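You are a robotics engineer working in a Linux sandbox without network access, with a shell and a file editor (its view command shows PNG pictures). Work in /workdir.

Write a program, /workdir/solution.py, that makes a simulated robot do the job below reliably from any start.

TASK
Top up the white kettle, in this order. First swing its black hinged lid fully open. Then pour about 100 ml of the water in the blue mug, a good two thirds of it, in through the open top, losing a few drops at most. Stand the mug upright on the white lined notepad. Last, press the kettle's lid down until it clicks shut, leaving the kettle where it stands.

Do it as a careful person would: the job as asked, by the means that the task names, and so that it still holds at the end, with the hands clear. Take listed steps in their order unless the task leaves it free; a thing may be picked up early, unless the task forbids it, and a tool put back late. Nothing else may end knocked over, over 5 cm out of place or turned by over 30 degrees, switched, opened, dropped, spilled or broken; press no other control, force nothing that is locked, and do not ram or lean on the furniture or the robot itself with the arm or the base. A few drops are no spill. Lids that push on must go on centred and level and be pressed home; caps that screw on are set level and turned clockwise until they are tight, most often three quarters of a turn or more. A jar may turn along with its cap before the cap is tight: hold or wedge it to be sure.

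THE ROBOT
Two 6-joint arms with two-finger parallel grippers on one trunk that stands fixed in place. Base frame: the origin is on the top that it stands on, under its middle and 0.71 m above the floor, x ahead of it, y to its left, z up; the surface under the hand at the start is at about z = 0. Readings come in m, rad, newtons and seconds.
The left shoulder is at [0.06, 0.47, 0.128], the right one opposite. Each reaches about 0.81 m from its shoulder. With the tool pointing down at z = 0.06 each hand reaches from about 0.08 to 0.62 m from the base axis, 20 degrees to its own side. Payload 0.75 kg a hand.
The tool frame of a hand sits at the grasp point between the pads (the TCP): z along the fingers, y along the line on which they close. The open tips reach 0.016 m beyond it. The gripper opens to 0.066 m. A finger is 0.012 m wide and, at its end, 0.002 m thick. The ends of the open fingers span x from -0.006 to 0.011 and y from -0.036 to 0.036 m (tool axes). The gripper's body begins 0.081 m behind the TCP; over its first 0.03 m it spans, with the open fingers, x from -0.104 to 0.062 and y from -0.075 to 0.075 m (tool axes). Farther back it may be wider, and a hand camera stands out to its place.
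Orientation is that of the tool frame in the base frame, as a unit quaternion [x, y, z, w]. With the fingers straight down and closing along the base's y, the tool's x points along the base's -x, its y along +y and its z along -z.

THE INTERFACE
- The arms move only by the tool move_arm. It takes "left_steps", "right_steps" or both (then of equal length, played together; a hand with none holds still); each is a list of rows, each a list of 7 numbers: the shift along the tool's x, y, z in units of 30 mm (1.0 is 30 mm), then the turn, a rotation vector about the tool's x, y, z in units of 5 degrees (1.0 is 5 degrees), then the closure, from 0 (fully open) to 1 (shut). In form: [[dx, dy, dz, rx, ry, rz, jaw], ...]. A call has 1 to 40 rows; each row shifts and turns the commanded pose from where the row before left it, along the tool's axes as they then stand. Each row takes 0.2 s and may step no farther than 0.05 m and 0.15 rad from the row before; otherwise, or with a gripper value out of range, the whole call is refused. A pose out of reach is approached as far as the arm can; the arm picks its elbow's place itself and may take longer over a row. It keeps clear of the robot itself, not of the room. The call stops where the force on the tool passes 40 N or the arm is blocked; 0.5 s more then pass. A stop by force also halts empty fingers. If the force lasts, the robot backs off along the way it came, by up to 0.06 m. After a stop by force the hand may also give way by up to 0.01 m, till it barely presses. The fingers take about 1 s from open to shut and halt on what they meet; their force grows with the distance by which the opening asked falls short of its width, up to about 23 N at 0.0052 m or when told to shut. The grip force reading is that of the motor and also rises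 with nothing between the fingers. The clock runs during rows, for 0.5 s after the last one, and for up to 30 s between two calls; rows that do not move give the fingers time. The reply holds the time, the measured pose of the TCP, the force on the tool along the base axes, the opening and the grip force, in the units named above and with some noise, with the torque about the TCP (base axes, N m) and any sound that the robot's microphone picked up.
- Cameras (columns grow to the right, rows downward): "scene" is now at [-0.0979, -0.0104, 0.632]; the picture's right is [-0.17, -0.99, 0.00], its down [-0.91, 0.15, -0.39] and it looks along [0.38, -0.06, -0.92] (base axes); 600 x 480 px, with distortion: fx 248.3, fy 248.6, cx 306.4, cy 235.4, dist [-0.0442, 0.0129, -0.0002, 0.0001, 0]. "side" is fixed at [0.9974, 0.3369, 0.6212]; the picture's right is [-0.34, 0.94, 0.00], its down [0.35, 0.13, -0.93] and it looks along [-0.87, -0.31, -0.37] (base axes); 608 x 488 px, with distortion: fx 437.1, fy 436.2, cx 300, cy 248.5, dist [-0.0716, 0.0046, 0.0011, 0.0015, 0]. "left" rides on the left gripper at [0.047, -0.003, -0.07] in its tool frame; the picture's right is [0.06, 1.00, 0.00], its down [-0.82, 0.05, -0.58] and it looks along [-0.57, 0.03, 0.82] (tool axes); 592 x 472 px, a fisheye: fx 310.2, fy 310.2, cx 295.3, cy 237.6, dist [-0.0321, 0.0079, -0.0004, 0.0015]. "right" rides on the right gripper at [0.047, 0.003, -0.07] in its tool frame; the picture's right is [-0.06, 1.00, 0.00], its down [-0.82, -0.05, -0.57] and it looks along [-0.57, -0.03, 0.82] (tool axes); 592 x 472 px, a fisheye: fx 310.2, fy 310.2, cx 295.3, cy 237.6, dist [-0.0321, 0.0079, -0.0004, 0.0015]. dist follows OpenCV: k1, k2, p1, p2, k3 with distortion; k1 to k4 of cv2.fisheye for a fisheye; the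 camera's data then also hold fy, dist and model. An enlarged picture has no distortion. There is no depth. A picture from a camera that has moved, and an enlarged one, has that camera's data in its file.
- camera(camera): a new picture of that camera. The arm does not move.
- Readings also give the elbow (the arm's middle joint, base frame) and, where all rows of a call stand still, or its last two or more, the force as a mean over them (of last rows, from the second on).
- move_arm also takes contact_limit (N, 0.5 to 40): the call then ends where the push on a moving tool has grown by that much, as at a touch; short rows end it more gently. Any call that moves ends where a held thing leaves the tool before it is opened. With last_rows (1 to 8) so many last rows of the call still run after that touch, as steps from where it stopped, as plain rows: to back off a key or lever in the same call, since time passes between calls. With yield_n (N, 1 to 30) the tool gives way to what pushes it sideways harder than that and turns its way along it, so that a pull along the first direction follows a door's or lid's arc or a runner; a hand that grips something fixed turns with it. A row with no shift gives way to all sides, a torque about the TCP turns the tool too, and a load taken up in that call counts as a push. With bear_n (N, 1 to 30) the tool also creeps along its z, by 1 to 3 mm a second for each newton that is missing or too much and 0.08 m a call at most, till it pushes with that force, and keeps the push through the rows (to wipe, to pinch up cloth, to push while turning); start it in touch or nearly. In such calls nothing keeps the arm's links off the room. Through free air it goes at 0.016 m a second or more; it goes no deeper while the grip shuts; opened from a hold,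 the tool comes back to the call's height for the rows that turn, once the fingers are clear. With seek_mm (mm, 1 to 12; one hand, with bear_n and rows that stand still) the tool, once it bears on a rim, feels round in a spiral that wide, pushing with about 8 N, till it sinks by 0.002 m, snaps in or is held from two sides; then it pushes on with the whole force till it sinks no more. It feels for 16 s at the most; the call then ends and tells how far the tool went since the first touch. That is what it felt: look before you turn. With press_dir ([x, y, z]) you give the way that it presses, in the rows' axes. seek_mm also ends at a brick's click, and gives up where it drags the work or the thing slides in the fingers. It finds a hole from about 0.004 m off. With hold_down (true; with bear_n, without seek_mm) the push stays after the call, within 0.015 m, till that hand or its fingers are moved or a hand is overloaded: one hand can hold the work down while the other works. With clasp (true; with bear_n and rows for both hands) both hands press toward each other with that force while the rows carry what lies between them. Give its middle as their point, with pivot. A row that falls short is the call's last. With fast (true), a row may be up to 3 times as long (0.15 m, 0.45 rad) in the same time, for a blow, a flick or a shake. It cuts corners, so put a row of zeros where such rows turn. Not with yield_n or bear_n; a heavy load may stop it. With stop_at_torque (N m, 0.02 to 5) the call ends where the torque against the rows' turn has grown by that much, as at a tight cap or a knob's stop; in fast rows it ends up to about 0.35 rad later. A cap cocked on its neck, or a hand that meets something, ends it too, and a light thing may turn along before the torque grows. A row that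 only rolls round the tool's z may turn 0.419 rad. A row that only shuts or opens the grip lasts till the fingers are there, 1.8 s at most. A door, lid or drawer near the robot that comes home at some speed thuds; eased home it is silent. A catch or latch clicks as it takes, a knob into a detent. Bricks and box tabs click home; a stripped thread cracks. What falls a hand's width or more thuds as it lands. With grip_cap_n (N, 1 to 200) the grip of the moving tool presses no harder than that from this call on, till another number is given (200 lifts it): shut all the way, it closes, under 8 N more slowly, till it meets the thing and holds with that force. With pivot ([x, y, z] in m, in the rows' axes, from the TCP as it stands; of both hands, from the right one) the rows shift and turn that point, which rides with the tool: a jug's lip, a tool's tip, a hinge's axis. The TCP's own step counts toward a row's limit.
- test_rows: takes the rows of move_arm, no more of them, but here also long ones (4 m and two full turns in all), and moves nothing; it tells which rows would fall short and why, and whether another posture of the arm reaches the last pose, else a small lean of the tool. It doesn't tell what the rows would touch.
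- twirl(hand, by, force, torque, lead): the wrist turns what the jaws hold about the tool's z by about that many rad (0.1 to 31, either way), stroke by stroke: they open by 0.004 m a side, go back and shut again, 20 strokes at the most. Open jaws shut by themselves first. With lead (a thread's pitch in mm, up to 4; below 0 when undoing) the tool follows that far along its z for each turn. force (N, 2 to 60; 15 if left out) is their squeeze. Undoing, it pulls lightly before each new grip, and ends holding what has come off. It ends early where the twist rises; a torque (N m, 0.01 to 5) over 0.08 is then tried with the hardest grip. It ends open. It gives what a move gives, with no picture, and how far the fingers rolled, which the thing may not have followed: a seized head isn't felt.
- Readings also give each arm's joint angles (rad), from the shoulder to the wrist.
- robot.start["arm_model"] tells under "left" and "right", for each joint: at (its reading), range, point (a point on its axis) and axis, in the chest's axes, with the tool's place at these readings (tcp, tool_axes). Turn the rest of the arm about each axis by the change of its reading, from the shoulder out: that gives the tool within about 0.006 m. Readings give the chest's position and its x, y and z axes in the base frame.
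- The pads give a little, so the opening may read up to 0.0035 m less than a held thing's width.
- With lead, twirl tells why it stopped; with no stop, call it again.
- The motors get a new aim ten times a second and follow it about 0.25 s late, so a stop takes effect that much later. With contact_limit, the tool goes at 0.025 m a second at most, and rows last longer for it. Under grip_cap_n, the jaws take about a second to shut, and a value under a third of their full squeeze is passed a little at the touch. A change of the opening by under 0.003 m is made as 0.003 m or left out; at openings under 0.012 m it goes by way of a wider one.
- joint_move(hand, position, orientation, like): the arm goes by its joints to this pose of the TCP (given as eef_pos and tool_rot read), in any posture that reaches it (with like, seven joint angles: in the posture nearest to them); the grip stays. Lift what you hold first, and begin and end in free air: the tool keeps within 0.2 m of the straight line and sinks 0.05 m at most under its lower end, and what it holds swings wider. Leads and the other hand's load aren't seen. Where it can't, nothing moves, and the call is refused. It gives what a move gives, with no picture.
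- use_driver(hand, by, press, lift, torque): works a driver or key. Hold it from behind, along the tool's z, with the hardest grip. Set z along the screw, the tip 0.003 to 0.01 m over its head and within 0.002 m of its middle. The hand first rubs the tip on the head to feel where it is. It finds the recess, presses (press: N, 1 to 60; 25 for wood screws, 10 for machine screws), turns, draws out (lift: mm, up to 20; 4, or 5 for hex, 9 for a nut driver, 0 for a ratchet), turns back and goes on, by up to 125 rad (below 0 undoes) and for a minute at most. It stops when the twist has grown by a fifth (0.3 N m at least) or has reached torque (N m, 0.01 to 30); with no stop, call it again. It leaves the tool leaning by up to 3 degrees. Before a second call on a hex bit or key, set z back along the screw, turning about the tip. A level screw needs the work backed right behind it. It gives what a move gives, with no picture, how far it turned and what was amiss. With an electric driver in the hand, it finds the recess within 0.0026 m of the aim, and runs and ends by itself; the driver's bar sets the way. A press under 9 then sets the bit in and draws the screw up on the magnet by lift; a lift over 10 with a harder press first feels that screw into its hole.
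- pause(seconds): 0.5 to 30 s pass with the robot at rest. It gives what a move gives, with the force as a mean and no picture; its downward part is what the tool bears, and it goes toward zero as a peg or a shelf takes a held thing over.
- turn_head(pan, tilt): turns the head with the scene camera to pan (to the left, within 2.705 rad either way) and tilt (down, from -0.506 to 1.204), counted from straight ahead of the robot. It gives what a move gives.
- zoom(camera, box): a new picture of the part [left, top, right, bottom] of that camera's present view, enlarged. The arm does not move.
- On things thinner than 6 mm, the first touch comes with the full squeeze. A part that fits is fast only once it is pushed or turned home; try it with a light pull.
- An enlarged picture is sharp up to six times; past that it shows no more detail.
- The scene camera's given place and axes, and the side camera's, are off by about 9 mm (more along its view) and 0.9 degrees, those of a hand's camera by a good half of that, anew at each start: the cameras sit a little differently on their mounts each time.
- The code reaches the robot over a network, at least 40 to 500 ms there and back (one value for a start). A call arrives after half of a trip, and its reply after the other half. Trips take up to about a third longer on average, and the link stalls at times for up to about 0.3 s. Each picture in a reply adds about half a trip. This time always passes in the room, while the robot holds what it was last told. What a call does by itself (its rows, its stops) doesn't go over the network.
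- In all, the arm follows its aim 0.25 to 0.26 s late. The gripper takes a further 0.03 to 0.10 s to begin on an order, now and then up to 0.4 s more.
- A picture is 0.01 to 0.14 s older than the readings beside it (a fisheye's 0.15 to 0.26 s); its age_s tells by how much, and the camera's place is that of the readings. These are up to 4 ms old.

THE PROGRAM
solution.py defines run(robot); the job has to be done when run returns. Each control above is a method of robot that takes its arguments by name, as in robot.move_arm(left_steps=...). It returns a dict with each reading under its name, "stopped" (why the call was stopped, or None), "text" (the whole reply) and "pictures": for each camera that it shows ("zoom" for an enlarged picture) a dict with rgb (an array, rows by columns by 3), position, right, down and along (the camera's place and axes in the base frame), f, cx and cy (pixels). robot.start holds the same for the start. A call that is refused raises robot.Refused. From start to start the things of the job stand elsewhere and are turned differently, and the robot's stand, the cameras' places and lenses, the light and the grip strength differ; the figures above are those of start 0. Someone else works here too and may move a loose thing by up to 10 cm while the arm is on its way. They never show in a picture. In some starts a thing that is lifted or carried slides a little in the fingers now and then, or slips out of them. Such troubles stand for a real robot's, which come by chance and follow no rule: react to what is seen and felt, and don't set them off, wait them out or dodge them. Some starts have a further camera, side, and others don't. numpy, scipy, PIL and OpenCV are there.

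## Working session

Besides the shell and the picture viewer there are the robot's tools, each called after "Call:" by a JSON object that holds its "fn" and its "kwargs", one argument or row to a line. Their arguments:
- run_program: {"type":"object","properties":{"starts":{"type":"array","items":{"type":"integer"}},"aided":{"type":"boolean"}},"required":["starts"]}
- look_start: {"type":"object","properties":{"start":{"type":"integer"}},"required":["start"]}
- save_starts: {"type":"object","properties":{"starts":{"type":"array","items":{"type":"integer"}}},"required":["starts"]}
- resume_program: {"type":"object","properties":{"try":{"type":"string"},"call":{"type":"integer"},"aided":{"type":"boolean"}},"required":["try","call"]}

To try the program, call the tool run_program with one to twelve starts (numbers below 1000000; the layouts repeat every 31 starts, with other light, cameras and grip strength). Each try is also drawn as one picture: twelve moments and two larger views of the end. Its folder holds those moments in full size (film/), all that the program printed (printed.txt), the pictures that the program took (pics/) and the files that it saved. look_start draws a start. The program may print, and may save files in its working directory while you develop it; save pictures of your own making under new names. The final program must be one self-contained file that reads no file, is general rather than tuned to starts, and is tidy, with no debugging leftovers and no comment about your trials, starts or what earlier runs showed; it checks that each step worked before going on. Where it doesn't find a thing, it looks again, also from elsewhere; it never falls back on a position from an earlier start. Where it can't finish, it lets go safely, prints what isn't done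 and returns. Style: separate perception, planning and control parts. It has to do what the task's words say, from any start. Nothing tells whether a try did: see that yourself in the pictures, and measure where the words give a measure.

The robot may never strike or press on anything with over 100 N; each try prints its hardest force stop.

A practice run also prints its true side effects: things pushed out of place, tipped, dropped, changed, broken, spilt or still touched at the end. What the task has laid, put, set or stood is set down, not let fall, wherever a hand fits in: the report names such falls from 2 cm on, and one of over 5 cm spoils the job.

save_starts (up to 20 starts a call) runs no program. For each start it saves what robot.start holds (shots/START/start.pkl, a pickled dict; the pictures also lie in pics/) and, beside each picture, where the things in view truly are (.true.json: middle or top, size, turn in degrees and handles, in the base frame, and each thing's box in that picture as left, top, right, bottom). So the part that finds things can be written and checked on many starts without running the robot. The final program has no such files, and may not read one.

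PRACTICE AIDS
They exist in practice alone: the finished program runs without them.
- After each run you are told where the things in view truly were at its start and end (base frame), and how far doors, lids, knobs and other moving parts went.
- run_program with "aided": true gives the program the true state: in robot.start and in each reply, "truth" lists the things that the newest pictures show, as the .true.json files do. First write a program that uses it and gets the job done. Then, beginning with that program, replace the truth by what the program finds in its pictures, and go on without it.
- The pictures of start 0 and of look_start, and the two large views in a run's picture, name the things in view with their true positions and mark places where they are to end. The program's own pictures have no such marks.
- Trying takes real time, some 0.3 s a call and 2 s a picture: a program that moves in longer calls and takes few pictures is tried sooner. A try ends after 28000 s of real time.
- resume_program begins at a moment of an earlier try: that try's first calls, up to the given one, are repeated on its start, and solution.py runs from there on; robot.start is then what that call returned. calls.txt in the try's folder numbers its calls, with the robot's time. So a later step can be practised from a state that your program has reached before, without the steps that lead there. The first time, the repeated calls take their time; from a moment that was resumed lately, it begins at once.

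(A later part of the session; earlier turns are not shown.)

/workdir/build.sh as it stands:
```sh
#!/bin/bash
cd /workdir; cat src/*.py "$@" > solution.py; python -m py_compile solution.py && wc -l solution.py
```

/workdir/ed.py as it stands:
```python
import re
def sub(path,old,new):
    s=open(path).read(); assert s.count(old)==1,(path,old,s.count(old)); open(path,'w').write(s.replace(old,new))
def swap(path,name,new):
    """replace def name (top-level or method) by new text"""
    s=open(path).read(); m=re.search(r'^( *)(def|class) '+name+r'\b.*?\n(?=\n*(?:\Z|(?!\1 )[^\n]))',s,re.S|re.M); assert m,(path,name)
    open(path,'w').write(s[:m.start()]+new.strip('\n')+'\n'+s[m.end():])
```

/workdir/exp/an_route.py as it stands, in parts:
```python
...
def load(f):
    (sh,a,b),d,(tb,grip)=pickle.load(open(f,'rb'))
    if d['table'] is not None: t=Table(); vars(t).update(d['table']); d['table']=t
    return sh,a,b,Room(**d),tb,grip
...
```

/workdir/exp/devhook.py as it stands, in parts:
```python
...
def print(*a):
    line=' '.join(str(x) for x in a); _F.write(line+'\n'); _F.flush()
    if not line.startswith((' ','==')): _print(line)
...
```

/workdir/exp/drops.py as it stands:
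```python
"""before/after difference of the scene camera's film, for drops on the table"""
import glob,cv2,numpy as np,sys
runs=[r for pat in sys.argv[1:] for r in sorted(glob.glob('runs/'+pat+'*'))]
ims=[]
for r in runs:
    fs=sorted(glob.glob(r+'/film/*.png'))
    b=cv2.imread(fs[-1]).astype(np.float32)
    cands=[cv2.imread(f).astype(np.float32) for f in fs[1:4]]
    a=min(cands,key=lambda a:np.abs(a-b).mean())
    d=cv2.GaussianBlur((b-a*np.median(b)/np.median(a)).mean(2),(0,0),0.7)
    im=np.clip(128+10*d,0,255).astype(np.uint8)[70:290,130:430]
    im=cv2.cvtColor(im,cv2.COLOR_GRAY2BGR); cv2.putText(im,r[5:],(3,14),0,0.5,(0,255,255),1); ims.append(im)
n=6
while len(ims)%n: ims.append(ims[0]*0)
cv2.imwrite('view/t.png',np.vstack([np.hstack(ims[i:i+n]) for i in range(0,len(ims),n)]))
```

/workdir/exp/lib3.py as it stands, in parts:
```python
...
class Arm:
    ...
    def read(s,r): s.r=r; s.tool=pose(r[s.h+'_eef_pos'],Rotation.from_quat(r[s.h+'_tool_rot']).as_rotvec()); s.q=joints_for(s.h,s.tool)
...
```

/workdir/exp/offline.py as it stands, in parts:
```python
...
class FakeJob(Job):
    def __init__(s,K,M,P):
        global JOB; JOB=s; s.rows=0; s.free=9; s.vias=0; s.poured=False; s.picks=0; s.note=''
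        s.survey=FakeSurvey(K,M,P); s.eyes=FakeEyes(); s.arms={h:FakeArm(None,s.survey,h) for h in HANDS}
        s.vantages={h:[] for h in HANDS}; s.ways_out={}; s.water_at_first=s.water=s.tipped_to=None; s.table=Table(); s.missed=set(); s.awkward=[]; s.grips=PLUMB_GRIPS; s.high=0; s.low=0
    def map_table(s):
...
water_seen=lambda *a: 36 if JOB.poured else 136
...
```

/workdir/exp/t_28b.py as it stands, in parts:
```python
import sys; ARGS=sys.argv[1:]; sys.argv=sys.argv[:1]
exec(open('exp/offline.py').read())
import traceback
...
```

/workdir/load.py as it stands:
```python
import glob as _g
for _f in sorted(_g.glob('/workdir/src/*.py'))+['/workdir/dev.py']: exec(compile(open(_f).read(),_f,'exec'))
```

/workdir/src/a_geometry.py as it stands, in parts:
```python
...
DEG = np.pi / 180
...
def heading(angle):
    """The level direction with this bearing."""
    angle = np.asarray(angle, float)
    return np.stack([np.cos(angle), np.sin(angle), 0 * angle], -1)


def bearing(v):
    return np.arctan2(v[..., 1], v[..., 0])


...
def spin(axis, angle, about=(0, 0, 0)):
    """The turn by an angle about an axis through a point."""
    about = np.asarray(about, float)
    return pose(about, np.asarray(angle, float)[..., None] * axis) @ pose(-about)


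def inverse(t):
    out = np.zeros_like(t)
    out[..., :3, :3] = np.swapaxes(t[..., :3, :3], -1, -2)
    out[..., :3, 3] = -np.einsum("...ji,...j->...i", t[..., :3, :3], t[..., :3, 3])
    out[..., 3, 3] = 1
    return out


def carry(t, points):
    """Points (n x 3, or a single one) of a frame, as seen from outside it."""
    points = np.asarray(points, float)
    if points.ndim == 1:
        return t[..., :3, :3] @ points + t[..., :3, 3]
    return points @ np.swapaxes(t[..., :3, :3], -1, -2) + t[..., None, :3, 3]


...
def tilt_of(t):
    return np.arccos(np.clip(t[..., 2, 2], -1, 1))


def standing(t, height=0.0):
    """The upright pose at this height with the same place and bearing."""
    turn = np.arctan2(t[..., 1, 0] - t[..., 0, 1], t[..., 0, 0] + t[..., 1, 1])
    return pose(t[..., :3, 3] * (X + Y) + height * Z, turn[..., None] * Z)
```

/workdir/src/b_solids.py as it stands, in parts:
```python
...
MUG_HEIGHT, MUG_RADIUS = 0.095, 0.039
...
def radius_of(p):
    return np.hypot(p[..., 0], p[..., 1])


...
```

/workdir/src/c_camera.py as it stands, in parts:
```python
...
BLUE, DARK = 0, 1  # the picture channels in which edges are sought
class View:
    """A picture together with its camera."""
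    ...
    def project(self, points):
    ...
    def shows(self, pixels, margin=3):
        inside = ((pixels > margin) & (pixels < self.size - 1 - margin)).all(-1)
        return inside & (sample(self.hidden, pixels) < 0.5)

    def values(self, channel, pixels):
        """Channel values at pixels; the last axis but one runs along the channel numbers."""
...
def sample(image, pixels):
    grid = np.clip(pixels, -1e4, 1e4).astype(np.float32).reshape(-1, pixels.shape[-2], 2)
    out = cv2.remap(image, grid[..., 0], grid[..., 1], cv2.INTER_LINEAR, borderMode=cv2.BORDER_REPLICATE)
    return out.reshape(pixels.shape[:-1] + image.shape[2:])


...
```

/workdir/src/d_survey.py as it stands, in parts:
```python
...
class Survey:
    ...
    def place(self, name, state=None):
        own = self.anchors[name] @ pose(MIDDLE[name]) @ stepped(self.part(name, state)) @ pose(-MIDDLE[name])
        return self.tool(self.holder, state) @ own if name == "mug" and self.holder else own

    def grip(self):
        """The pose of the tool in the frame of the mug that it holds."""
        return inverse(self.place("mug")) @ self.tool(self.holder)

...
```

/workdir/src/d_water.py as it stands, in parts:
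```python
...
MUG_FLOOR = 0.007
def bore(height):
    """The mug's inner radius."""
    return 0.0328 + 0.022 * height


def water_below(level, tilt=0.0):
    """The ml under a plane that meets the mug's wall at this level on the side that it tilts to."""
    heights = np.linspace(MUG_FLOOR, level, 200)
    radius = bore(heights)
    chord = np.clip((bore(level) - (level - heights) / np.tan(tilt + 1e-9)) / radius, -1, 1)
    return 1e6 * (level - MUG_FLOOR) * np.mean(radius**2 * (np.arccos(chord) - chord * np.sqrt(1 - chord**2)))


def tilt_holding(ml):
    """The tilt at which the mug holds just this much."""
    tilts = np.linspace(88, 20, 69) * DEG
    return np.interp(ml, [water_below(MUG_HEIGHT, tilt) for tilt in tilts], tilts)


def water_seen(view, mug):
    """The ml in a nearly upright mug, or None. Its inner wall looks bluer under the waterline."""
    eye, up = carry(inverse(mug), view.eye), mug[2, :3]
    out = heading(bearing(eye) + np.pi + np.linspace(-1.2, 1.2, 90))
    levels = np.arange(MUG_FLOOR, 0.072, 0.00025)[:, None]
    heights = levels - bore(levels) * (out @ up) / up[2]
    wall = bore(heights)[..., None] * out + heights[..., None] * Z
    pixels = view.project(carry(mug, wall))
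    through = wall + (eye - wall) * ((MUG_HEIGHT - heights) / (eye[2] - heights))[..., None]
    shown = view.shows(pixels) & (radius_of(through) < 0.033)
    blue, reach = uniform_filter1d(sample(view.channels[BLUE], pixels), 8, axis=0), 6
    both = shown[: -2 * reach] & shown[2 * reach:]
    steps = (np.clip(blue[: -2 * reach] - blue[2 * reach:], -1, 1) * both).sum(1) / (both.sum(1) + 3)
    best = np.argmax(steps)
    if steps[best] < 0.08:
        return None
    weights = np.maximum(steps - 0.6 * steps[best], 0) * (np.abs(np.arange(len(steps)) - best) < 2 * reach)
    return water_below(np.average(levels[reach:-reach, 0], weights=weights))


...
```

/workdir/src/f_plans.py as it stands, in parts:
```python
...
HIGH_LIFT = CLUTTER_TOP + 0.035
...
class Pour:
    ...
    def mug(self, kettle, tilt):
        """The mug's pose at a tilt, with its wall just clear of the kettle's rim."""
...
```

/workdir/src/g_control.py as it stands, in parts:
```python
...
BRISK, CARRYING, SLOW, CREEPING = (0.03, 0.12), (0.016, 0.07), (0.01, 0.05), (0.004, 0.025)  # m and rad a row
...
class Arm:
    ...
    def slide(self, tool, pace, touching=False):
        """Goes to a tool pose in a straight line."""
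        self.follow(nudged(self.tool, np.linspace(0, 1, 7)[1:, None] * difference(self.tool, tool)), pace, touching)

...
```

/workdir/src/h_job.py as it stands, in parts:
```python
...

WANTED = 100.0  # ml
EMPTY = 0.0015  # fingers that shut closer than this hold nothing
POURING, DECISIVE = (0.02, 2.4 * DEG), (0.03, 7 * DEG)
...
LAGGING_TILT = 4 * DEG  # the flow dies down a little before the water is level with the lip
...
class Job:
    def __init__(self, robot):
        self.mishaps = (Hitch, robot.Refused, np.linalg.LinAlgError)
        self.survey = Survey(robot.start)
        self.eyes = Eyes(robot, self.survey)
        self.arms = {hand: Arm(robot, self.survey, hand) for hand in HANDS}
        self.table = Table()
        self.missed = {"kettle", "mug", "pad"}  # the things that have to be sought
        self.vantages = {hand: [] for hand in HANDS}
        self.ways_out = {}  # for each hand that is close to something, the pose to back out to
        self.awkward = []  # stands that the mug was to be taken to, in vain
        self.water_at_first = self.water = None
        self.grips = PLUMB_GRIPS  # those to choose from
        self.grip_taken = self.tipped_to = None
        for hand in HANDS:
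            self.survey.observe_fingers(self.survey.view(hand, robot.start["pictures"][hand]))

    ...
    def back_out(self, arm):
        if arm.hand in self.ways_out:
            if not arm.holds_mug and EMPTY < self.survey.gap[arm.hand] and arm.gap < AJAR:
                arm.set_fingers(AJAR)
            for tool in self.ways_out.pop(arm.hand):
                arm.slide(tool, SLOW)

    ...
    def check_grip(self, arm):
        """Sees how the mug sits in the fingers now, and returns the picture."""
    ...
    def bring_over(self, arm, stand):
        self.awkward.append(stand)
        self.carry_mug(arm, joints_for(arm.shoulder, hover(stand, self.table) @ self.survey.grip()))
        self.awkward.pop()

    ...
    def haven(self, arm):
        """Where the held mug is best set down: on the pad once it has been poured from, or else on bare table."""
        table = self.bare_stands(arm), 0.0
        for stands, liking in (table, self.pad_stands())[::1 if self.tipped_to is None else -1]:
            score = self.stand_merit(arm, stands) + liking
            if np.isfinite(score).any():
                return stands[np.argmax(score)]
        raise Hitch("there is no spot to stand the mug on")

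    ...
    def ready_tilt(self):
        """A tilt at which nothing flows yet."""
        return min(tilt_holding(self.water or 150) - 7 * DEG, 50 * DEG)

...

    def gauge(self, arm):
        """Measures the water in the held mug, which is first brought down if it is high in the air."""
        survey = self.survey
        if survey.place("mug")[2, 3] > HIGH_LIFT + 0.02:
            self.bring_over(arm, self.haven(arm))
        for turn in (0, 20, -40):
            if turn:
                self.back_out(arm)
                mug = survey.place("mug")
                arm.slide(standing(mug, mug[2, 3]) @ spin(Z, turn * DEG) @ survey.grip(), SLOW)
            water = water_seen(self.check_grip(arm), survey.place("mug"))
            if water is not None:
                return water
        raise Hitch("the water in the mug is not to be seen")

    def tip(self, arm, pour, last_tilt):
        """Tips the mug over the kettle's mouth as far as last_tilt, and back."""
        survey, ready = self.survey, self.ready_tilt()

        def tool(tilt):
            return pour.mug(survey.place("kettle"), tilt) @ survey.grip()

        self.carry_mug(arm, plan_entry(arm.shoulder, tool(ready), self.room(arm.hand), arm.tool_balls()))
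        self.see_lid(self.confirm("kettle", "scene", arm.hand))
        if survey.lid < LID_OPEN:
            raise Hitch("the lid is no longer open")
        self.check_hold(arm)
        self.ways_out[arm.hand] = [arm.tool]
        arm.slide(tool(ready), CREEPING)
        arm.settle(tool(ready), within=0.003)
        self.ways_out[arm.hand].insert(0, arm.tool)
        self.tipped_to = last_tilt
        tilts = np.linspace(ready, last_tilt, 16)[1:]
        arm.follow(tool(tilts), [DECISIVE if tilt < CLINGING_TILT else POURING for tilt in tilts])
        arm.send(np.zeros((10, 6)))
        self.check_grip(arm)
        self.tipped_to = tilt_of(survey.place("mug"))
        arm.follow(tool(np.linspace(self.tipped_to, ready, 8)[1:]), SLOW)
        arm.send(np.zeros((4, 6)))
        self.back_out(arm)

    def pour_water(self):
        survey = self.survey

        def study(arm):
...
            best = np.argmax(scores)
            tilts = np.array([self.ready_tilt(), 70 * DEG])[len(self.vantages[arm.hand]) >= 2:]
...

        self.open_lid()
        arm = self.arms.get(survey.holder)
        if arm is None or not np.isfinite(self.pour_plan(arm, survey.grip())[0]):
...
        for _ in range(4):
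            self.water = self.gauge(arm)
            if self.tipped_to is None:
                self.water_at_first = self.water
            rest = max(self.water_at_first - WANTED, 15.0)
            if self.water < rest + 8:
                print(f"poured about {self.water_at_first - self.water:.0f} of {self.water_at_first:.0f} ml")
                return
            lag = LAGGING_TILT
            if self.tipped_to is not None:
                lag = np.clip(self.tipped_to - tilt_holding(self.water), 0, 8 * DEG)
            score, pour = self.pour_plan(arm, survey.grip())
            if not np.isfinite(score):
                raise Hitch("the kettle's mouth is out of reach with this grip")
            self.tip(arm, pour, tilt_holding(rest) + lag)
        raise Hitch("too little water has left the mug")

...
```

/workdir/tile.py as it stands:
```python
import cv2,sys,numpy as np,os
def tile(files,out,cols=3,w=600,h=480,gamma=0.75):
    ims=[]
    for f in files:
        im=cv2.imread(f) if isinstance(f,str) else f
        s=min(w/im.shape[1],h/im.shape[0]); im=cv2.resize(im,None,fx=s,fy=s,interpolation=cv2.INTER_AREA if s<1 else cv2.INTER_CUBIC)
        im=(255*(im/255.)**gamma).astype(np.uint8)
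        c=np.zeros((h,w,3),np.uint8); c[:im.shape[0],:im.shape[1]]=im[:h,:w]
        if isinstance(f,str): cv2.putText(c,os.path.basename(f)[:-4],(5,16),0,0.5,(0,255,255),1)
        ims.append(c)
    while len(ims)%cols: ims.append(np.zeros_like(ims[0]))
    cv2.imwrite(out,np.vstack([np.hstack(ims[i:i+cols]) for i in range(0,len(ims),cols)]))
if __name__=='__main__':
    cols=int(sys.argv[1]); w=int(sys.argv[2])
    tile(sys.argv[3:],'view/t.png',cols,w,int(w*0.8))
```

```bash
cd /workdir && cat > exp/t_gauge3.py <<'EOF'
exec(open('load.py').read())
D=pickle.load(open('exp/gauges.pkl','rb'))
def prof(d):
    view=View(d['pic']); view.pose=d['pose']; view.hidden=np.unpackbits(d['hidden'])[:view.hidden.size].reshape(view.hidden.shape).astype(np.float32); mug=d['place']
    eye, up = carry(inverse(mug), view.eye), mug[2, :3]
    out = heading(bearing(eye) + np.pi + np.linspace(-1.2, 1.2, 90))
    levels = np.arange(MUG_FLOOR, 0.072, 0.00025)[:, None]
    heights = levels - bore(levels) * (out @ up) / up[2]
    wall = bore(heights)[..., None] * out + heights[..., None] * Z
    pixels = view.project(carry(mug, wall))
    through = wall + (eye - wall) * ((MUG_HEIGHT - heights) / (eye[2] - heights))[..., None]
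    shown = view.shows(pixels) & (radius_of(through) < 0.033); reach=6
    both = shown[: -2 * reach] & shown[2 * reach:]; o=[]
    for c in (BLUE,DARK):
        b=uniform_filter1d(sample(view.channels[c], pixels), 8, axis=0); o.append(b[: -2 * reach] - b[2 * reach:])
    return np.array([water_below(l) for l in levels[reach:-reach,0]]),both,*o
if __name__=='__main__':
  R=[]
  for d in D:
    if d['run'].startswith('034'): continue
    ml,both,b,k=prof(d); n=both.sum(1)
    sb=(np.clip(b,-1,1)*both).sum(1)/(n+3); sk=(np.clip(k,-1,1)*both).sum(1)/(n+3)
    want=water_below(MUG_HEIGHT,(d['reached']-3.8)*DEG) if d['reached'] else 136
    near=np.abs(ml-want)<9; i=np.argmax(np.where(near,sb,-9)); j=np.argmax(np.where(np.abs(ml-want)>16,sb,-9))
    R.append((sb[i]/max(sb[j],1e-3),f"{d['run']} {d['n']} true {ml[i]:.0f} n{n[i]} b{sb[i]:.2f} k{sk[i]:.2f} | rival {ml[j]:.0f} n{n[j]} b{sb[j]:.2f} k{sk[j]:.2f}",sb[i],sk[i],d['reached']))
  R.sort(key=lambda r:r[0])
  for r in R[:16]: print(f'{r[0]:.1f}',r[1])
  for sel in (True,False):
    A=np.array([r[2:4] for r in R if bool(r[4])==sel]); print('after' if sel else 'before','blue',np.percentile(A[:,0],[0,5,50,100]).round(2),'dark',np.percentile(A[:,1],[0,5,50,95,100]).round(2))
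EOF
python exp/t_gauge3.py
```

```text
0.0 036_start138 84 true 26 n0 b0.00 k0.00 | rival 156 n24 b0.09 k0.13
0.0 036_start138 97 true 13 n0 b0.00 k0.00 | rival 131 n21 b0.09 k0.13
0.2 020_start21 85 true 134 n25 b0.04 k0.04 | rival 116 n27 b0.21 k-0.42
1.1 022_start27 40 true 139 n24 b0.13 k-0.43 | rival 195 n17 b0.12 k0.17
1.2 020_start21 99 true 17 n39 b0.08 k-0.25 | rival 114 n27 b0.07 k0.23
1.2 021_start21 67 true 145 n18 b0.17 k-0.04 | rival 203 n12 b0.14 k0.20
1.5 036_start138 67 true 139 n25 b0.14 k-0.39 | rival 165 n25 b0.09 k0.06
1.8 024_start46 69 true 39 n26 b0.20 k-0.59 | rival 198 n16 b0.11 k0.09
1.9 021_start17 44 true 140 n22 b0.11 k-0.38 | rival 176 n18 b0.06 k0.11
2.4 017_start21 45 true 139 n23 b0.18 k-0.23 | rival 153 n21 b0.08 k0.09
2.5 024_start31 56 true 136 n30 b0.16 k-0.35 | rival 216 n19 b0.07 k0.18
2.5 024_start31 71 true 33 n28 b0.18 k-0.55 | rival 101 n31 b0.07 k0.03
2.8 032_start126 67 true 135 n21 b0.22 k-0.62 | rival 181 n15 b0.08 k0.14
2.8 022_start26 66 true 137 n23 b0.16 k-0.59 | rival 185 n16 b0.06 k0.14
2.9 021_start2 66 true 139 n18 b0.14 k-0.55 | rival 194 n11 b0.05 k0.06
2.9 021_start21 84 true 48 n30 b0.26 k-0.40 | rival 224 n10 b0.09 k0.08
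after blue [0.   0.13 0.24 0.35] dark [-0.67 -0.6  -0.42 -0.04  0.  ]
before blue [0.04 0.14 0.2  0.42] dark [-0.65 -0.6  -0.35  0.04  0.12]
```

```bash
cd /workdir && cat > exp/t_gauge4.py <<'EOF'
import sys; __name__='x'
exec(open('exp/t_gauge3.py').read())
P=[(d,prof(d)) for d in D if not d['run'].startswith('034') and (d['run'],d['n'])!=('020_start21',85)]
for c,mode in ((0,0),(0.1,0),(0.2,0),(0.3,0),(0.45,0),(0.1,1),(0.2,1),(0.3,1)):
    R=[]; sh=[]
    for d,(ml,both,b,k) in P:
        n=both.sum(1); sb=(np.clip(b,-1,1)*both).sum(1)/(n+3); sk=(np.clip(k,-1,1)*both).sum(1)/(n+3)
        s=sb-c*sk if mode==0 else np.minimum(sb-c*sk,2*sb)
        want=water_below(MUG_HEIGHT,(d['reached']-3.8)*DEG) if d['reached'] else 136
        near=np.abs(ml-want)<9; i=np.argmax(np.where(near,s,-9)); j=np.argmax(np.where(np.abs(ml-want)>16,s,-9))
        R.append((s[i],s[j],n[i]>0))
        w=np.maximum(s-0.6*s[i],0)*(np.abs(np.arange(len(s))-i)<12)
        if n[i]: sh.append(np.average(ml,weights=w)-d['w'])
    R=np.array(R); v=R[:,2]>0
    print(c,mode,'true',np.sort(R[v,0])[:5].round(2),'rival',np.sort(R[:,1])[-5:].round(2),'ratio',np.sort(R[v,0]/R[v,1].clip(1e-3))[:5].round(1),'blind',R[~v,1].round(2),'shift',np.percentile(sh,[0,50,100]).round(1))
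EOF
python exp/t_gauge4.py
```

```text
0 0 true [0.08 0.11 0.13 0.14 0.14] rival [0.09 0.09 0.11 0.12 0.14] ratio [1.1 1.2 1.2 1.5 1.8] blind [0.09 0.09] shift [0. 0. 0.]
0.1 0 true [0.11 0.16 0.17 0.17 0.18] rival [0.09 0.1  0.1  0.1  0.12] ratio [1.6 1.6 1.7 1.9 2.5] blind [0.08 0.08] shift [-2.5 -0.1  1. ]
0.2 0 true [0.14 0.2  0.21 0.21 0.21] rival [0.09 0.1  0.1  0.1  0.11] ratio [1.9 2.3 2.5 2.6 3.1] blind [0.07 0.06] shift [-3.7 -0.2  1.6]
0.3 0 true [0.16 0.22 0.22 0.23 0.23] rival [0.09 0.09 0.1  0.11 0.13] ratio [2.3 2.6 3.2 3.5 3.7] blind [0.07 0.05] shift [-4.3 -0.3  2.1]
0.45 0 true [0.2  0.21 0.24 0.25 0.27] rival [0.12 0.12 0.12 0.13 0.15] ratio [2.6 2.6 3.1 3.2 3.3] blind [0.08 0.03] shift [-4.7 -0.4  2.5]
0.1 1 true [0.11 0.16 0.17 0.17 0.18] rival [0.09 0.1  0.1  0.1  0.12] ratio [1.6 1.6 1.7 1.9 2.5] blind [0.08 0.08] shift [-2.5 -0.1  1. ]
0.2 1 true [0.14 0.2  0.21 0.21 0.21] rival [0.09 0.1  0.1  0.1  0.11] ratio [1.9 2.3 2.5 2.6 3.1] blind [0.07 0.06] shift [-3.7 -0.2  1.6]
0.3 1 true [0.16 0.22 0.22 0.23 0.23] rival [0.08 0.09 0.1  0.11 0.13] ratio [2.3 2.6 3.2 3.5 3.5] blind [0.07 0.05] shift [-3.2 -0.3  2.1]
```

```bash
cd /workdir && grep -n "def see_lid" -A42 src/h_job.py; P=runs/035_start138/pics; ls $P/3[0-4]*zoom.png $P/3[0-4]*scene.png; python tile.py 5 300 $(ls $P/089_zoom.png $P/*zoom.png 2>/dev/null| awk -F/ '{n=substr($4,1,3)+0; if (n>=300 && n<=346 || n==89) print}' | uniq | head -10)
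```

```text
189:    def see_lid(self, *views):
190-        """Reads the lid's angle from pictures. Tells whether they show it."""
191-        survey = self.survey
192-        for view in views:
193-            survey.mask(view, "kettle")
194-        angle = lid_angle_seen(views, survey.place("kettle"), survey.lid)
195-        if angle is not None:
196-            survey.lid = LID_OPEN if angle > LID_OPEN - 5 * DEG else angle
197-            survey.clicked &= angle == 0
198-        return angle is not None
199-
200-    def check_lid(self):
201-        self.see_lid(self.confirm("kettle", "scene"))
202-
203-    def leave_knob(self, arm):
204-        """Lets go of the knob, and sees how the lid then stands."""
205-        self.survey.loosen("kettle", on_table(0.005, 3))
206-        self.back_out(arm)
207-        if not self.see_lid(self.confirm("kettle", arm.hand, "scene"), self.eyes.close_up("kettle")):
208-            self.park(arm)
209-            self.check_lid()
210-
211-    def open_lid(self):
212-        if self.survey.lid < LID_OPEN:
213-            arm, swing = self.take_knob()
214-            self.swing_lid(arm, swing, LID_OPEN + 1.5 * DEG)
215-            self.leave_knob(arm)
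216-        if self.survey.lid < LID_OPEN:
217-            raise Hitch("the lid is not fully open")
218-
219-    def shut_lid(self):
220-        survey = self.survey
221-        if survey.lid > 0 or not survey.clicked:
222-            arm, swing = self.take_knob()
223-            kettle, survey.clicked = survey.place("kettle"), False
224-            self.swing_lid(arm, swing, 2 * DEG)
225-            survey.lid = 0.0
226-            for depth in np.linspace(0.001, 0.016, 7):
227-                if not survey.clicked:
228-                    arm.follow(pose(-depth * Z) @ swing.tool(kettle, 0.0), CREEPING, touching=True)
229-            self.leave_knob(arm)
230-        if survey.lid > 0 or not survey.clicked:
231-            raise Hitch("the lid has not clicked shut")
runs/035_start138/pics/300_zoom.png
runs/035_start138/pics/310_zoom.png
runs/035_start138/pics/311_zoom.png
runs/035_start138/pics/312_scene.png
runs/035_start138/pics/317_zoom.png
runs/035_start138/pics/334_zoom.png
runs/035_start138/pics/335_zoom.png
runs/035_start138/pics/336_zoom.png
runs/035_start138/pics/337_scene.png
```

View /workdir/view/t.png

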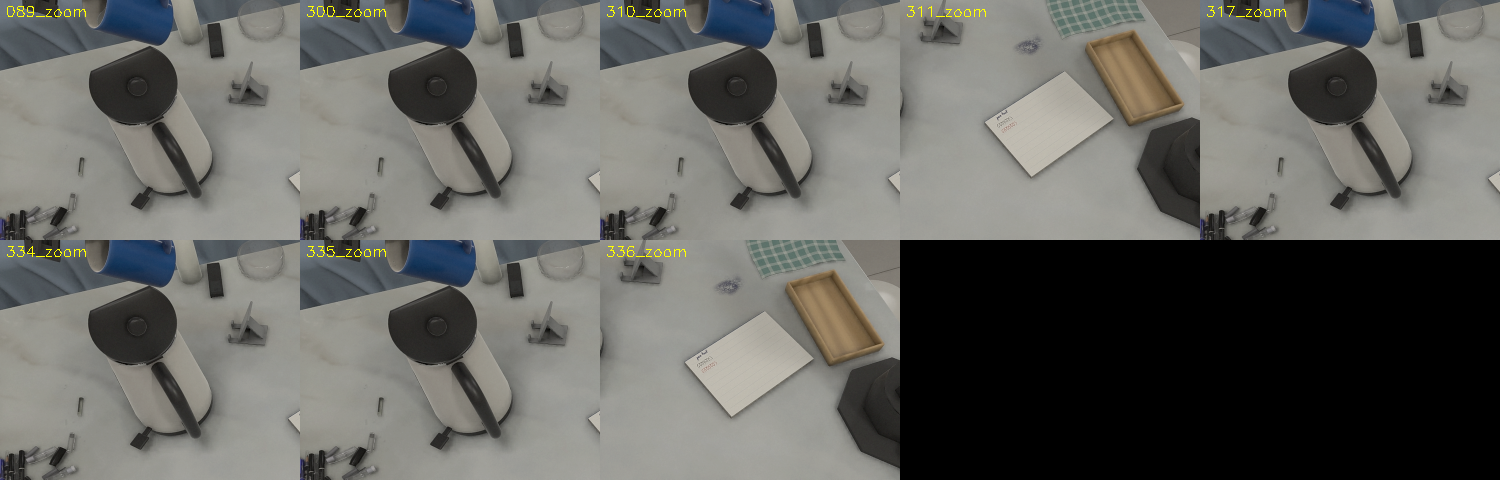

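```bash
cd /workdir && python - <<'EOF'
from ed import *
p='src/d_water.py'
sub(p,'''Its inner wall looks bluer under the waterline."""''','''Its inner wall looks bluer under the waterline, and brighter."""''')
sub(p,'''    blue, reach = uniform_filter1d(sample(view.channels[BLUE], pixels), 8, axis=0), 6
    both = shown[: -2 * reach] & shown[2 * reach:]
    steps = (np.clip(blue[: -2 * reach] - blue[2 * reach:], -1, 1) * both).sum(1) / (both.sum(1) + 3)
    best = np.argmax(steps)
    if steps[best] < 0.08:
''','''    values, reach = uniform_filter1d([sample(image, pixels) for image in view.channels], 8, axis=1), 6
    changes = np.clip(values[:, : -2 * reach] - values[:, 2 * reach:], -1, 1)
    both = shown[: -2 * reach] & shown[2 * reach:]
    steps = ((changes[BLUE] - 0.3 * changes[DARK]) * both).sum(1) / (both.sum(1) + 3)
    best = np.argmax(steps)
    if steps[best] < 0.12:
''')
p='src/h_job.py'
sub(p,'''WANTED = 100.0  # ml
''','''WANTED, SHARE = 100.0, 0.72  # the ml to pour, and about what share of the mug's water that is
''')
sub(p,'''        self.water_at_first = self.water = None
''','''        self.water_at_first = self.water = WANTED / SHARE
        self.poured_from = False
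''')
sub(p,'''[::1 if self.tipped_to is None else -1]''','''[::-1 if self.poured_from else 1]''')
sub(p,'''tilt_holding(self.water or 150)''','''tilt_holding(self.water)''')
swap(p,'gauge','''    def gauge(self, arm):
        """The ml in the held mug, which is first brought down if it is high in the air.

        Where no waterline shows that agrees with how far the mug has been tipped, the reckoning so far stands."""
        survey = self.survey
        if survey.place("mug")[2, 3] > HIGH_LIFT + 0.02:
            self.bring_over(arm, self.haven(arm))
        for turn in (0, 20, -40):
            if turn:
                self.back_out(arm)
                mug = survey.place("mug")
                arm.slide(standing(mug, mug[2, 3]) @ spin(Z, turn * DEG) @ survey.grip(), SLOW)
            water = water_seen(self.check_grip(arm), survey.place("mug"))
            if water is not None and (water < self.water + 14 or not self.poured_from):
                return water
        return self.water
''')
sub(p,'''        self.tipped_to = last_tilt
''','''        self.poured_from, self.tipped_to = True, None
''')
sub(p,'''        self.tipped_to = tilt_of(survey.place("mug"))
''','''        self.tipped_to = tilt_of(survey.place("mug"))
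        self.water = min(self.water, water_below(MUG_HEIGHT, self.tipped_to - LAGGING_TILT))
''')
sub(p,'''            if self.tipped_to is None:
                self.water_at_first = self.water
''','''            if not self.poured_from:
                self.water_at_first = self.water
''')
sub('exp/offline.py','s.water_at_first=s.water=s.tipped_to=None;','s.water_at_first=s.water=WANTED/SHARE; s.tipped_to=None; s.poured_from=False;')
EOF
grep -n "tipped_to\|poured_from\|self.water" src/*.py; sed -n '/def tip/,/raise Hitch("too little/p' src/h_job.py; awk 'length>120{print FILENAME": "FNR": "length}' src/*.py
cat > exp/t_gauge5.py <<'EOF'
exec(open('load.py').read())
D=pickle.load(open('exp/gauges.pkl','rb')); o=[]
for d in D:
    view=View(d['pic']); view.pose=d['pose']; view.hidden=np.unpackbits(d['hidden'])[:view.hidden.size].reshape(view.hidden.shape).astype(np.float32)
    w=water_seen(view,d['place'])
    if w is None or abs(w-d['w'])>3: print(d['run'],d['n'],d['reached'],round(d['w']),w)
    if w and not d['run'].startswith('034'): o.append((w,d['reached'] or 0))
o=np.array(o); print('before',np.percentile(o[o[:,1]==0,0],[0,5,50,95,100]).round(1)); print('lag',np.percentile([r-tilt_holding(w)/DEG for w,r in o if r],[0,5,50,95,100]).round(1))
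EOF
python exp/t_gauge5.py
```

```text
src/h_job.py:25:        self.water_at_first = self.water = WANTED / SHARE
src/h_job.py:26:        self.poured_from = False
src/h_job.py:28:        self.grip_taken = self.tipped_to = None
src/h_job.py:342:        for stands, liking in (table, self.pad_stands())[::-1 if self.poured_from else 1]:
src/h_job.py:396:        return min(tilt_holding(self.water) - 7 * DEG, 50 * DEG)
src/h_job.py:414:            if water is not None and (water < self.water + 14 or not self.poured_from):
src/h_job.py:416:        return self.water
src/h_job.py:434:        self.poured_from, self.tipped_to = True, None
src/h_job.py:439:        self.tipped_to = tilt_of(survey.place("mug"))
src/h_job.py:440:        self.water = min(self.water, water_below(MUG_HEIGHT, self.tipped_to - LAGGING_TILT))
src/h_job.py:441:        arm.follow(tool(np.linspace(self.tipped_to, ready, 8)[1:]), SLOW)
src/h_job.py:459:            self.water = self.gauge(arm)
src/h_job.py:460:            if not self.poured_from:
src/h_job.py:461:                self.water_at_first = self.water
src/h_job.py:462:            rest = max(self.water_at_first - WANTED, 15.0)
src/h_job.py:463:            if self.water < rest + 8:
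src/h_job.py:464:                print(f"poured about {self.water_at_first - self.water:.0f} of {self.water_at_first:.0f} ml")
src/h_job.py:467:            if self.tipped_to is not None:
src/h_job.py:468:                lag = np.clip(self.tipped_to - tilt_holding(self.water), 0, 8 * DEG)
    def tip(self, arm, pour, last_tilt):
        """Tips the mug over the kettle's mouth as far as last_tilt, and back."""
        survey, ready = self.survey, self.ready_tilt()

        def tool(tilt):
            return pour.mug(survey.place("kettle"), tilt) @ survey.grip()

        self.carry_mug(arm, plan_entry(arm.shoulder, tool(ready), self.room(arm.hand), arm.tool_balls()))
        self.see_lid(self.confirm("kettle", "scene", arm.hand))
        if survey.lid < LID_OPEN:
            raise Hitch("the lid is no longer open")
        self.check_hold(arm)
        self.ways_out[arm.hand] = [arm.tool]
        arm.slide(tool(ready), CREEPING)
        arm.settle(tool(ready), within=0.003)
        self.ways_out[arm.hand].insert(0, arm.tool)
        self.poured_from, self.tipped_to = True, None
        tilts = np.linspace(ready, last_tilt, 16)[1:]
        arm.follow(tool(tilts), [DECISIVE if tilt < CLINGING_TILT else POURING for tilt in tilts])
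        arm.send(np.zeros((10, 6)))
        self.check_grip(arm)
        self.tipped_to = tilt_of(survey.place("mug"))
        self.water = min(self.water, water_below(MUG_HEIGHT, self.tipped_to - LAGGING_TILT))
        arm.follow(tool(np.linspace(self.tipped_to, ready, 8)[1:]), SLOW)
        arm.send(np.zeros((4, 6)))
        self.back_out(arm)

    def pour_water(self):
        survey = self.survey

        def study(arm):
            scores, pours = zip(*[self.pour_plan(arm, grip) for grip in self.grips])
            best = np.argmax(scores)
            tilts = np.array([self.ready_tilt(), 70 * DEG])[len(self.vantages[arm.hand]) >= 2:]
            self.study_kettle(arm, pours[best].mug(survey.place("kettle"), tilts) @ self.grips[best])

        self.open_lid()
        arm = self.arms.get(survey.holder)
        if arm is None or not np.isfinite(self.pour_plan(arm, survey.grip())[0]):
            arm = self.fetch_mug(lambda arm: np.array([self.pour_plan(arm, grip)[0] for grip in self.grips]), study)
        for _ in range(4):
            self.water = self.gauge(arm)
            if not self.poured_from:
                self.water_at_first = self.water
            rest = max(self.water_at_first - WANTED, 15.0)
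            if self.water < rest + 8:
                print(f"poured about {self.water_at_first - self.water:.0f} of {self.water_at_first:.0f} ml")
                return
            lag = LAGGING_TILT
            if self.tipped_to is not None:
                lag = np.clip(self.tipped_to - tilt_holding(self.water), 0, 8 * DEG)
            score, pour = self.pour_plan(arm, survey.grip())
            if not np.isfinite(score):
                raise Hitch("the kettle's mouth is out of reach with this grip")
            self.tip(arm, pour, tilt_holding(rest) + lag)
        raise Hitch("too little water has left the mug")
021_start21 67 None 142 138.07622986454498
034_start37 72 82.11 58 49.95127832742773
036_start138 84 79.02 156 None
036_start138 97 82.89 130 None
before [116.4 135.1 136.2 138.1 138.3]
lag [2.1 2.7 3.7 4.6 5.2]
```

```bash
cd /workdir && ./build.sh && rm -rf src_bak_037 && cp -r src src_bak_037 && cp solution.py cand_037.py && python exp/drops.py 035
```

```text
1975 solution.py
```

View /workdir/view/t.png

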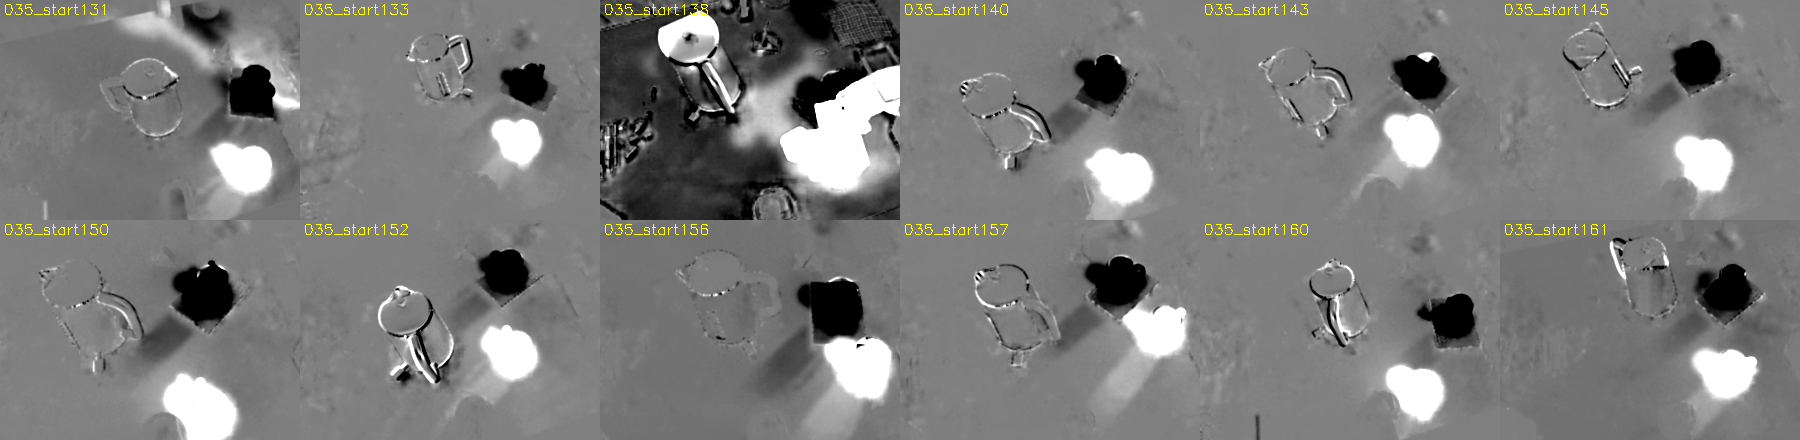

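Call:
{"fn": "run_program", "kwargs": {
  "starts": [138,134,135,136]
}}

```text
start 138: the program ran to its end; ended at 300 s after 152 calls; force stops 0; side effects: none; picture: runs/037_start138/film.png
truly, at the start (base frame, m): kettle lid middle [0.392, 0.072, 0.199], turned to -0.0 degrees (shut 0.0, open 82.0); mug middle [0.032, -0.156, 0.048], turned 92.0 degrees; kettle middle [0.365, 0.065, 0.098], turned -164.0 degrees; scribble pad middle [0.243, -0.255, 0.005], turned -72.0 degrees; grey twin marker middle [0.324, 0.426, 0.011], turned -88.0 degrees; wooden pen tray middle [0.285, -0.45, 0.012], turned 0.0 degrees; short grey twin marker cap middle [0.26, 0.424, 0.011], turned 92.0 degrees; frosted gel pen middle [0.3, 0.481, 0.004], turned -97.0 degrees; blue gel pen middle [0.29, 0.414, 0.009], turned -89.0 degrees; white gel pen middle [0.286, 0.456, 0.004], turned -90.0 degrees; long grey twin marker cap middle [0.363, 0.427, 0.012], turned -88.0 degrees; black charcoal pencil middle [0.308, 0.441, 0.004], turned -88.0 degrees; red twin marker middle [0.323, 0.432, 0.005], turned -88.0 degrees; white gel pen cap middle [0.34, 0.456, 0.004], turned -90.0 degrees; blue gel pen cap middle [0.35, 0.416, 0.009], turned -89.0 degrees; red gel pen middle [0.293, 0.42, 0.004], turned -88.0 degrees
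truly, at the end (base frame, m): kettle lid middle [0.391, 0.072, 0.199], turned to -0.0 degrees (shut 0.0, open 82.0); mug middle [0.227, -0.242, 0.058], turned -180.0 degrees; kettle middle [0.364, 0.065, 0.098], turned -165.0 degrees; scribble pad middle [0.243, -0.255, 0.005], turned -72.0 degrees; grey twin marker middle [0.324, 0.426, 0.011], turned -88.0 degrees; short grey twin marker cap middle [0.26, 0.424, 0.011], turned 92.0 degrees; blue gel pen middle [0.29, 0.414, 0.009], turned -89.0 degrees; frosted gel pen middle [0.3, 0.481, 0.004], turned -97.0 degrees; white gel pen middle [0.286, 0.456, 0.004], turned -90.0 degrees; long grey twin marker cap middle [0.363, 0.427, 0.012], turned -88.0 degrees; black charcoal pencil middle [0.308, 0.441, 0.004], turned -88.0 degrees; red twin marker middle [0.323, 0.432, 0.005], turned -88.0 degrees; blue gel pen cap middle [0.35, 0.416, 0.009], turned -89.0 degrees; red gel pen middle [0.293, 0.42, 0.004], turned -88.0 degrees; wooden pen tray middle [0.285, -0.45, 0.012], turned 0.0 degrees; dark sketching pencil middle [0.319, 0.409, 0.004], turned -90.0 degrees
truly, parts that move: kettle lid turns from 0 (shut) to 82 (open) degrees: -0 at the start, -0 to 82 on the way, -0 at the end; kettle switch turns from 0 (shut) to 14 (open) degrees: -0 at the start, -0 to -0 on the way, 0 at the end; right table drawer slides from 0 (shut) to 280 (open) mm: 0 at the start, 0 to 0 on the way, 0 at the end
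poured about 103 of 140 ml
Done.

start 134: the program ran to its end; ended at 206 s after 93 calls; force stops 0; side effects: none; picture: runs/037_start134/film.png
truly, at the start (base frame, m): kettle lid middle [0.222, -0.122, 0.199], turned to -0.0 degrees (shut 0.0, open 82.0); mug middle [0.049, -0.269, 0.048], turned 109.0 degrees; kettle middle [0.223, -0.15, 0.098], turned -86.0 degrees; scribble pad middle [0.349, -0.432, 0.005], turned -91.0 degrees; grey rollerball pen middle [0.334, 0.465, 0.005], turned -92.0 degrees; thick black marker middle [0.332, 0.403, 0.008], turned -97.0 degrees; olive gel pen middle [0.333, 0.429, 0.004], turned -94.0 degrees; pen holder middle [0.477, 0.476, 0.051], turned -83.0 degrees; long double marker cap middle [0.302, 0.383, 0.006], turned 81.0 degrees; black brush pen middle [0.373, 0.384, 0.005], turned -98.0 degrees; broad pen nib middle [0.276, 0.366, 0.004], turned to 0.0 degrees (shut 0.0, open 2.0); black double marker middle [0.367, 0.372, 0.005], turned -99.0 degrees; peach gel pen middle [0.346, 0.365, 0.005], turned -99.0 degrees; aqua click pen middle [0.399, 0.406, 0.005], turned -104.0 degrees; grey twin-tip pen middle [0.337, 0.356, 0.004], turned -100.0 degrees; black sign pen middle [0.357, 0.339, 0.005], turned -99.0 degrees
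truly, at the end (base frame, m): kettle lid middle [0.222, -0.123, 0.199], turned to -0.0 degrees (shut 0.0, open 82.0); mug middle [0.372, -0.426, 0.058], turned 27.0 degrees; kettle middle [0.224, -0.151, 0.098], turned -85.0 degrees; scribble pad middle [0.349, -0.432, 0.005], turned -91.0 degrees; grey rollerball pen middle [0.334, 0.465, 0.005], turned -92.0 degrees; thick black marker middle [0.332, 0.403, 0.008], turned -97.0 degrees; olive gel pen middle [0.333, 0.429, 0.004], turned -94.0 degrees; pen holder middle [0.477, 0.476, 0.051], turned -83.0 degrees; long double marker cap middle [0.302, 0.383, 0.006], turned 81.0 degrees; black brush pen middle [0.373, 0.384, 0.005], turned -98.0 degrees; broad pen nib middle [0.276, 0.366, 0.004], turned to 0.0 degrees (shut 0.0, open 2.0); black double marker middle [0.367, 0.372, 0.005], turned -99.0 degrees; peach gel pen middle [0.346, 0.365, 0.005], turned -99.0 degrees; aqua click pen middle [0.399, 0.406, 0.005], turned -104.0 degrees; grey twin-tip pen middle [0.337, 0.356, 0.004], turned -100.0 degrees; black sign pen middle [0.357, 0.339, 0.005], turned -99.0 degrees
truly, parts that move: kettle lid turns from 0 (shut) to 82 (open) degrees: -0 at the start, -0 to 82 on the way, -0 at the end; broad pen nib turns from 0 (shut) to 2 (open) degrees: 0 at the start, 0 to 0 on the way, 0 at the end; kettle switch turns from 0 (shut) to 14 (open) degrees: -0 at the start, -0 to -0 on the way, 0 at the end; right table drawer slides from 0 (shut) to 280 (open) mm: 0 at the start, 0 to 0 on the way, 0 at the end
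poured about 106 of 136 ml
Done.

start 135: the program ran to its end; ended at 174 s after 99 calls; force stops 0; side effects: none; picture: runs/037_start135/film.png
truly, at the start (base frame, m): kettle lid middle [0.257, -0.018, 0.199], turned to -0.0 degrees (shut 0.0, open 82.0); mug middle [0.085, -0.209, 0.048], turned -66.0 degrees; kettle middle [0.25, 0.009, 0.098], turned 107.0 degrees; scribble pad middle [0.333, -0.326, 0.005], turned 131.0 degrees; long double marker cap middle [0.302, 0.483, 0.006], turned 81.0 degrees; thick black marker middle [0.332, 0.503, 0.008], turned -97.0 degrees; broad pen nib middle [0.276, 0.466, 0.004], turned to 0.0 degrees (shut 0.0, open 2.0); grey twin-tip pen middle [0.337, 0.456, 0.004], turned -100.0 degrees; peach gel pen middle [0.346, 0.465, 0.005], turned -99.0 degrees; black sign pen middle [0.357, 0.439, 0.005], turned -99.0 degrees; black double marker middle [0.367, 0.472, 0.005], turned -99.0 degrees; black brush pen middle [0.373, 0.484, 0.005], turned -98.0 degrees; wooden pen tray middle [0.285, -0.55, 0.012], turned 0.0 degrees; olive gel pen middle [0.333, 0.529, 0.004], turned -94.0 degrees; frosted gel pen middle [0.3, 0.381, 0.004], turned -97.0 degrees; grey rollerball pen middle [0.334, 0.565, 0.005], turned -92.0 degrees
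truly, at the end (base frame, m): kettle lid middle [0.257, -0.018, 0.199], turned to -0.0 degrees (shut 0.0, open 82.0); mug middle [0.332, -0.34, 0.058], turned -99.0 degrees; kettle middle [0.25, 0.009, 0.098], turned 107.0 degrees; scribble pad middle [0.333, -0.326, 0.005], turned 131.0 degrees; thick black marker middle [0.332, 0.503, 0.008], turned -97.0 degrees; long double marker cap middle [0.302, 0.483, 0.006], turned 81.0 degrees; broad pen nib middle [0.276, 0.466, 0.004], turned to 0.0 degrees (shut 0.0, open 2.0); grey twin-tip pen middle [0.337, 0.456, 0.004], turned -100.0 degrees; peach gel pen middle [0.346, 0.465, 0.005], turned -99.0 degrees; black double marker middle [0.367, 0.472, 0.005], turned -99.0 degrees; black sign pen middle [0.357, 0.439, 0.005], turned -99.0 degrees; olive gel pen middle [0.333, 0.529, 0.004], turned -94.0 degrees; black brush pen middle [0.373, 0.484, 0.005], turned -98.0 degrees; grey rollerball pen middle [0.334, 0.565, 0.005], turned -92.0 degrees; aqua click pen middle [0.399, 0.506, 0.005], turned -104.0 degrees; wooden pen tray middle [0.285, -0.55, 0.012], turned 0.0 degrees
truly, parts that move: kettle lid turns from 0 (shut) to 82 (open) degrees: -0 at the start, -0 to 82 on the way, -0 at the end; broad pen nib turns from 0 (shut) to 2 (open) degrees: 0 at the start, 0 to 0 on the way, 0 at the end; kettle switch turns from 0 (shut) to 14 (open) degrees: -0 at the start, -0 to -0 on the way, 0 at the end; right table drawer slides from 0 (shut) to 280 (open) mm: 0 at the start, 0 to 0 on the way, 0 at the end
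poured about 99 of 137 ml
Done.

start 136: the program ran to its end; ended at 179 s after 97 calls; force stops 0; side effects: none; picture: runs/037_start136/film.png
truly, at the start (base frame, m): kettle lid middle [0.223, -0.018, 0.199], turned to -0.0 degrees (shut 0.0, open 82.0); mug middle [0.115, -0.199, 0.048], turned -51.0 degrees; kettle middle [0.251, -0.013, 0.098], turned 11.0 degrees; scribble pad middle [0.496, -0.368, 0.005], turned 2.0 degrees; thick black marker middle [0.332, 0.503, 0.008], turned -97.0 degrees; long double marker cap middle [0.302, 0.483, 0.006], turned 81.0 degrees; broad pen nib middle [0.276, 0.466, 0.004], turned to 0.0 degrees (shut 0.0, open 2.0); grey twin-tip pen middle [0.337, 0.456, 0.004], turned -100.0 degrees; peach gel pen middle [0.346, 0.465, 0.005], turned -99.0 degrees; black sign pen middle [0.357, 0.439, 0.005], turned -99.0 degrees; black double marker middle [0.367, 0.472, 0.005], turned -99.0 degrees; black brush pen middle [0.373, 0.484, 0.005], turned -98.0 degrees; olive gel pen middle [0.333, 0.529, 0.004], turned -94.0 degrees; frosted gel pen middle [0.3, 0.381, 0.004], turned -97.0 degrees; grey rollerball pen middle [0.334, 0.565, 0.005], turned -92.0 degrees; aqua click pen middle [0.399, 0.506, 0.005], turned -104.0 degrees
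truly, at the end (base frame, m): kettle lid middle [0.223, -0.017, 0.199], turned to -0.0 degrees (shut 0.0, open 82.0); mug middle [0.491, -0.355, 0.058], turned 140.0 degrees; kettle middle [0.251, -0.012, 0.098], turned 11.0 degrees; scribble pad middle [0.496, -0.368, 0.005], turned 2.0 degrees; thick black marker middle [0.332, 0.503, 0.008], turned -97.0 degrees; long double marker cap middle [0.302, 0.483, 0.006], turned 81.0 degrees; broad pen nib middle [0.276, 0.466, 0.004], turned to 0.0 degrees (shut 0.0, open 2.0); grey twin-tip pen middle [0.337, 0.456, 0.004], turned -100.0 degrees; peach gel pen middle [0.346, 0.465, 0.005], turned -99.0 degrees; black sign pen middle [0.357, 0.439, 0.005], turned -99.0 degrees; black double marker middle [0.367, 0.472, 0.005], turned -99.0 degrees; wooden pen tray middle [0.285, -0.55, 0.012], turned 0.0 degrees; black brush pen middle [0.373, 0.484, 0.005], turned -98.0 degrees; olive gel pen middle [0.333, 0.529, 0.004], turned -94.0 degrees; frosted gel pen middle [0.3, 0.381, 0.004], turned -97.0 degrees; grey rollerball pen middle [0.334, 0.565, 0.005], turned -92.0 degrees
truly, parts that move: kettle lid turns from 0 (shut) to 82 (open) degrees: -0 at the start, -0 to 81.9 on the way, -0 at the end; broad pen nib turns from 0 (shut) to 2 (open) degrees: 0 at the start, 0 to 0 on the way, 0 at the end; kettle switch turns from 0 (shut) to 14 (open) degrees: -0 at the start, -0 to -0 on the way, 0 at the end; right table drawer slides from 0 (shut) to 280 (open) mm: 0 at the start, 0 to 0 on the way, 0 at the end
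poured about 100 of 137 ml
Done.
```

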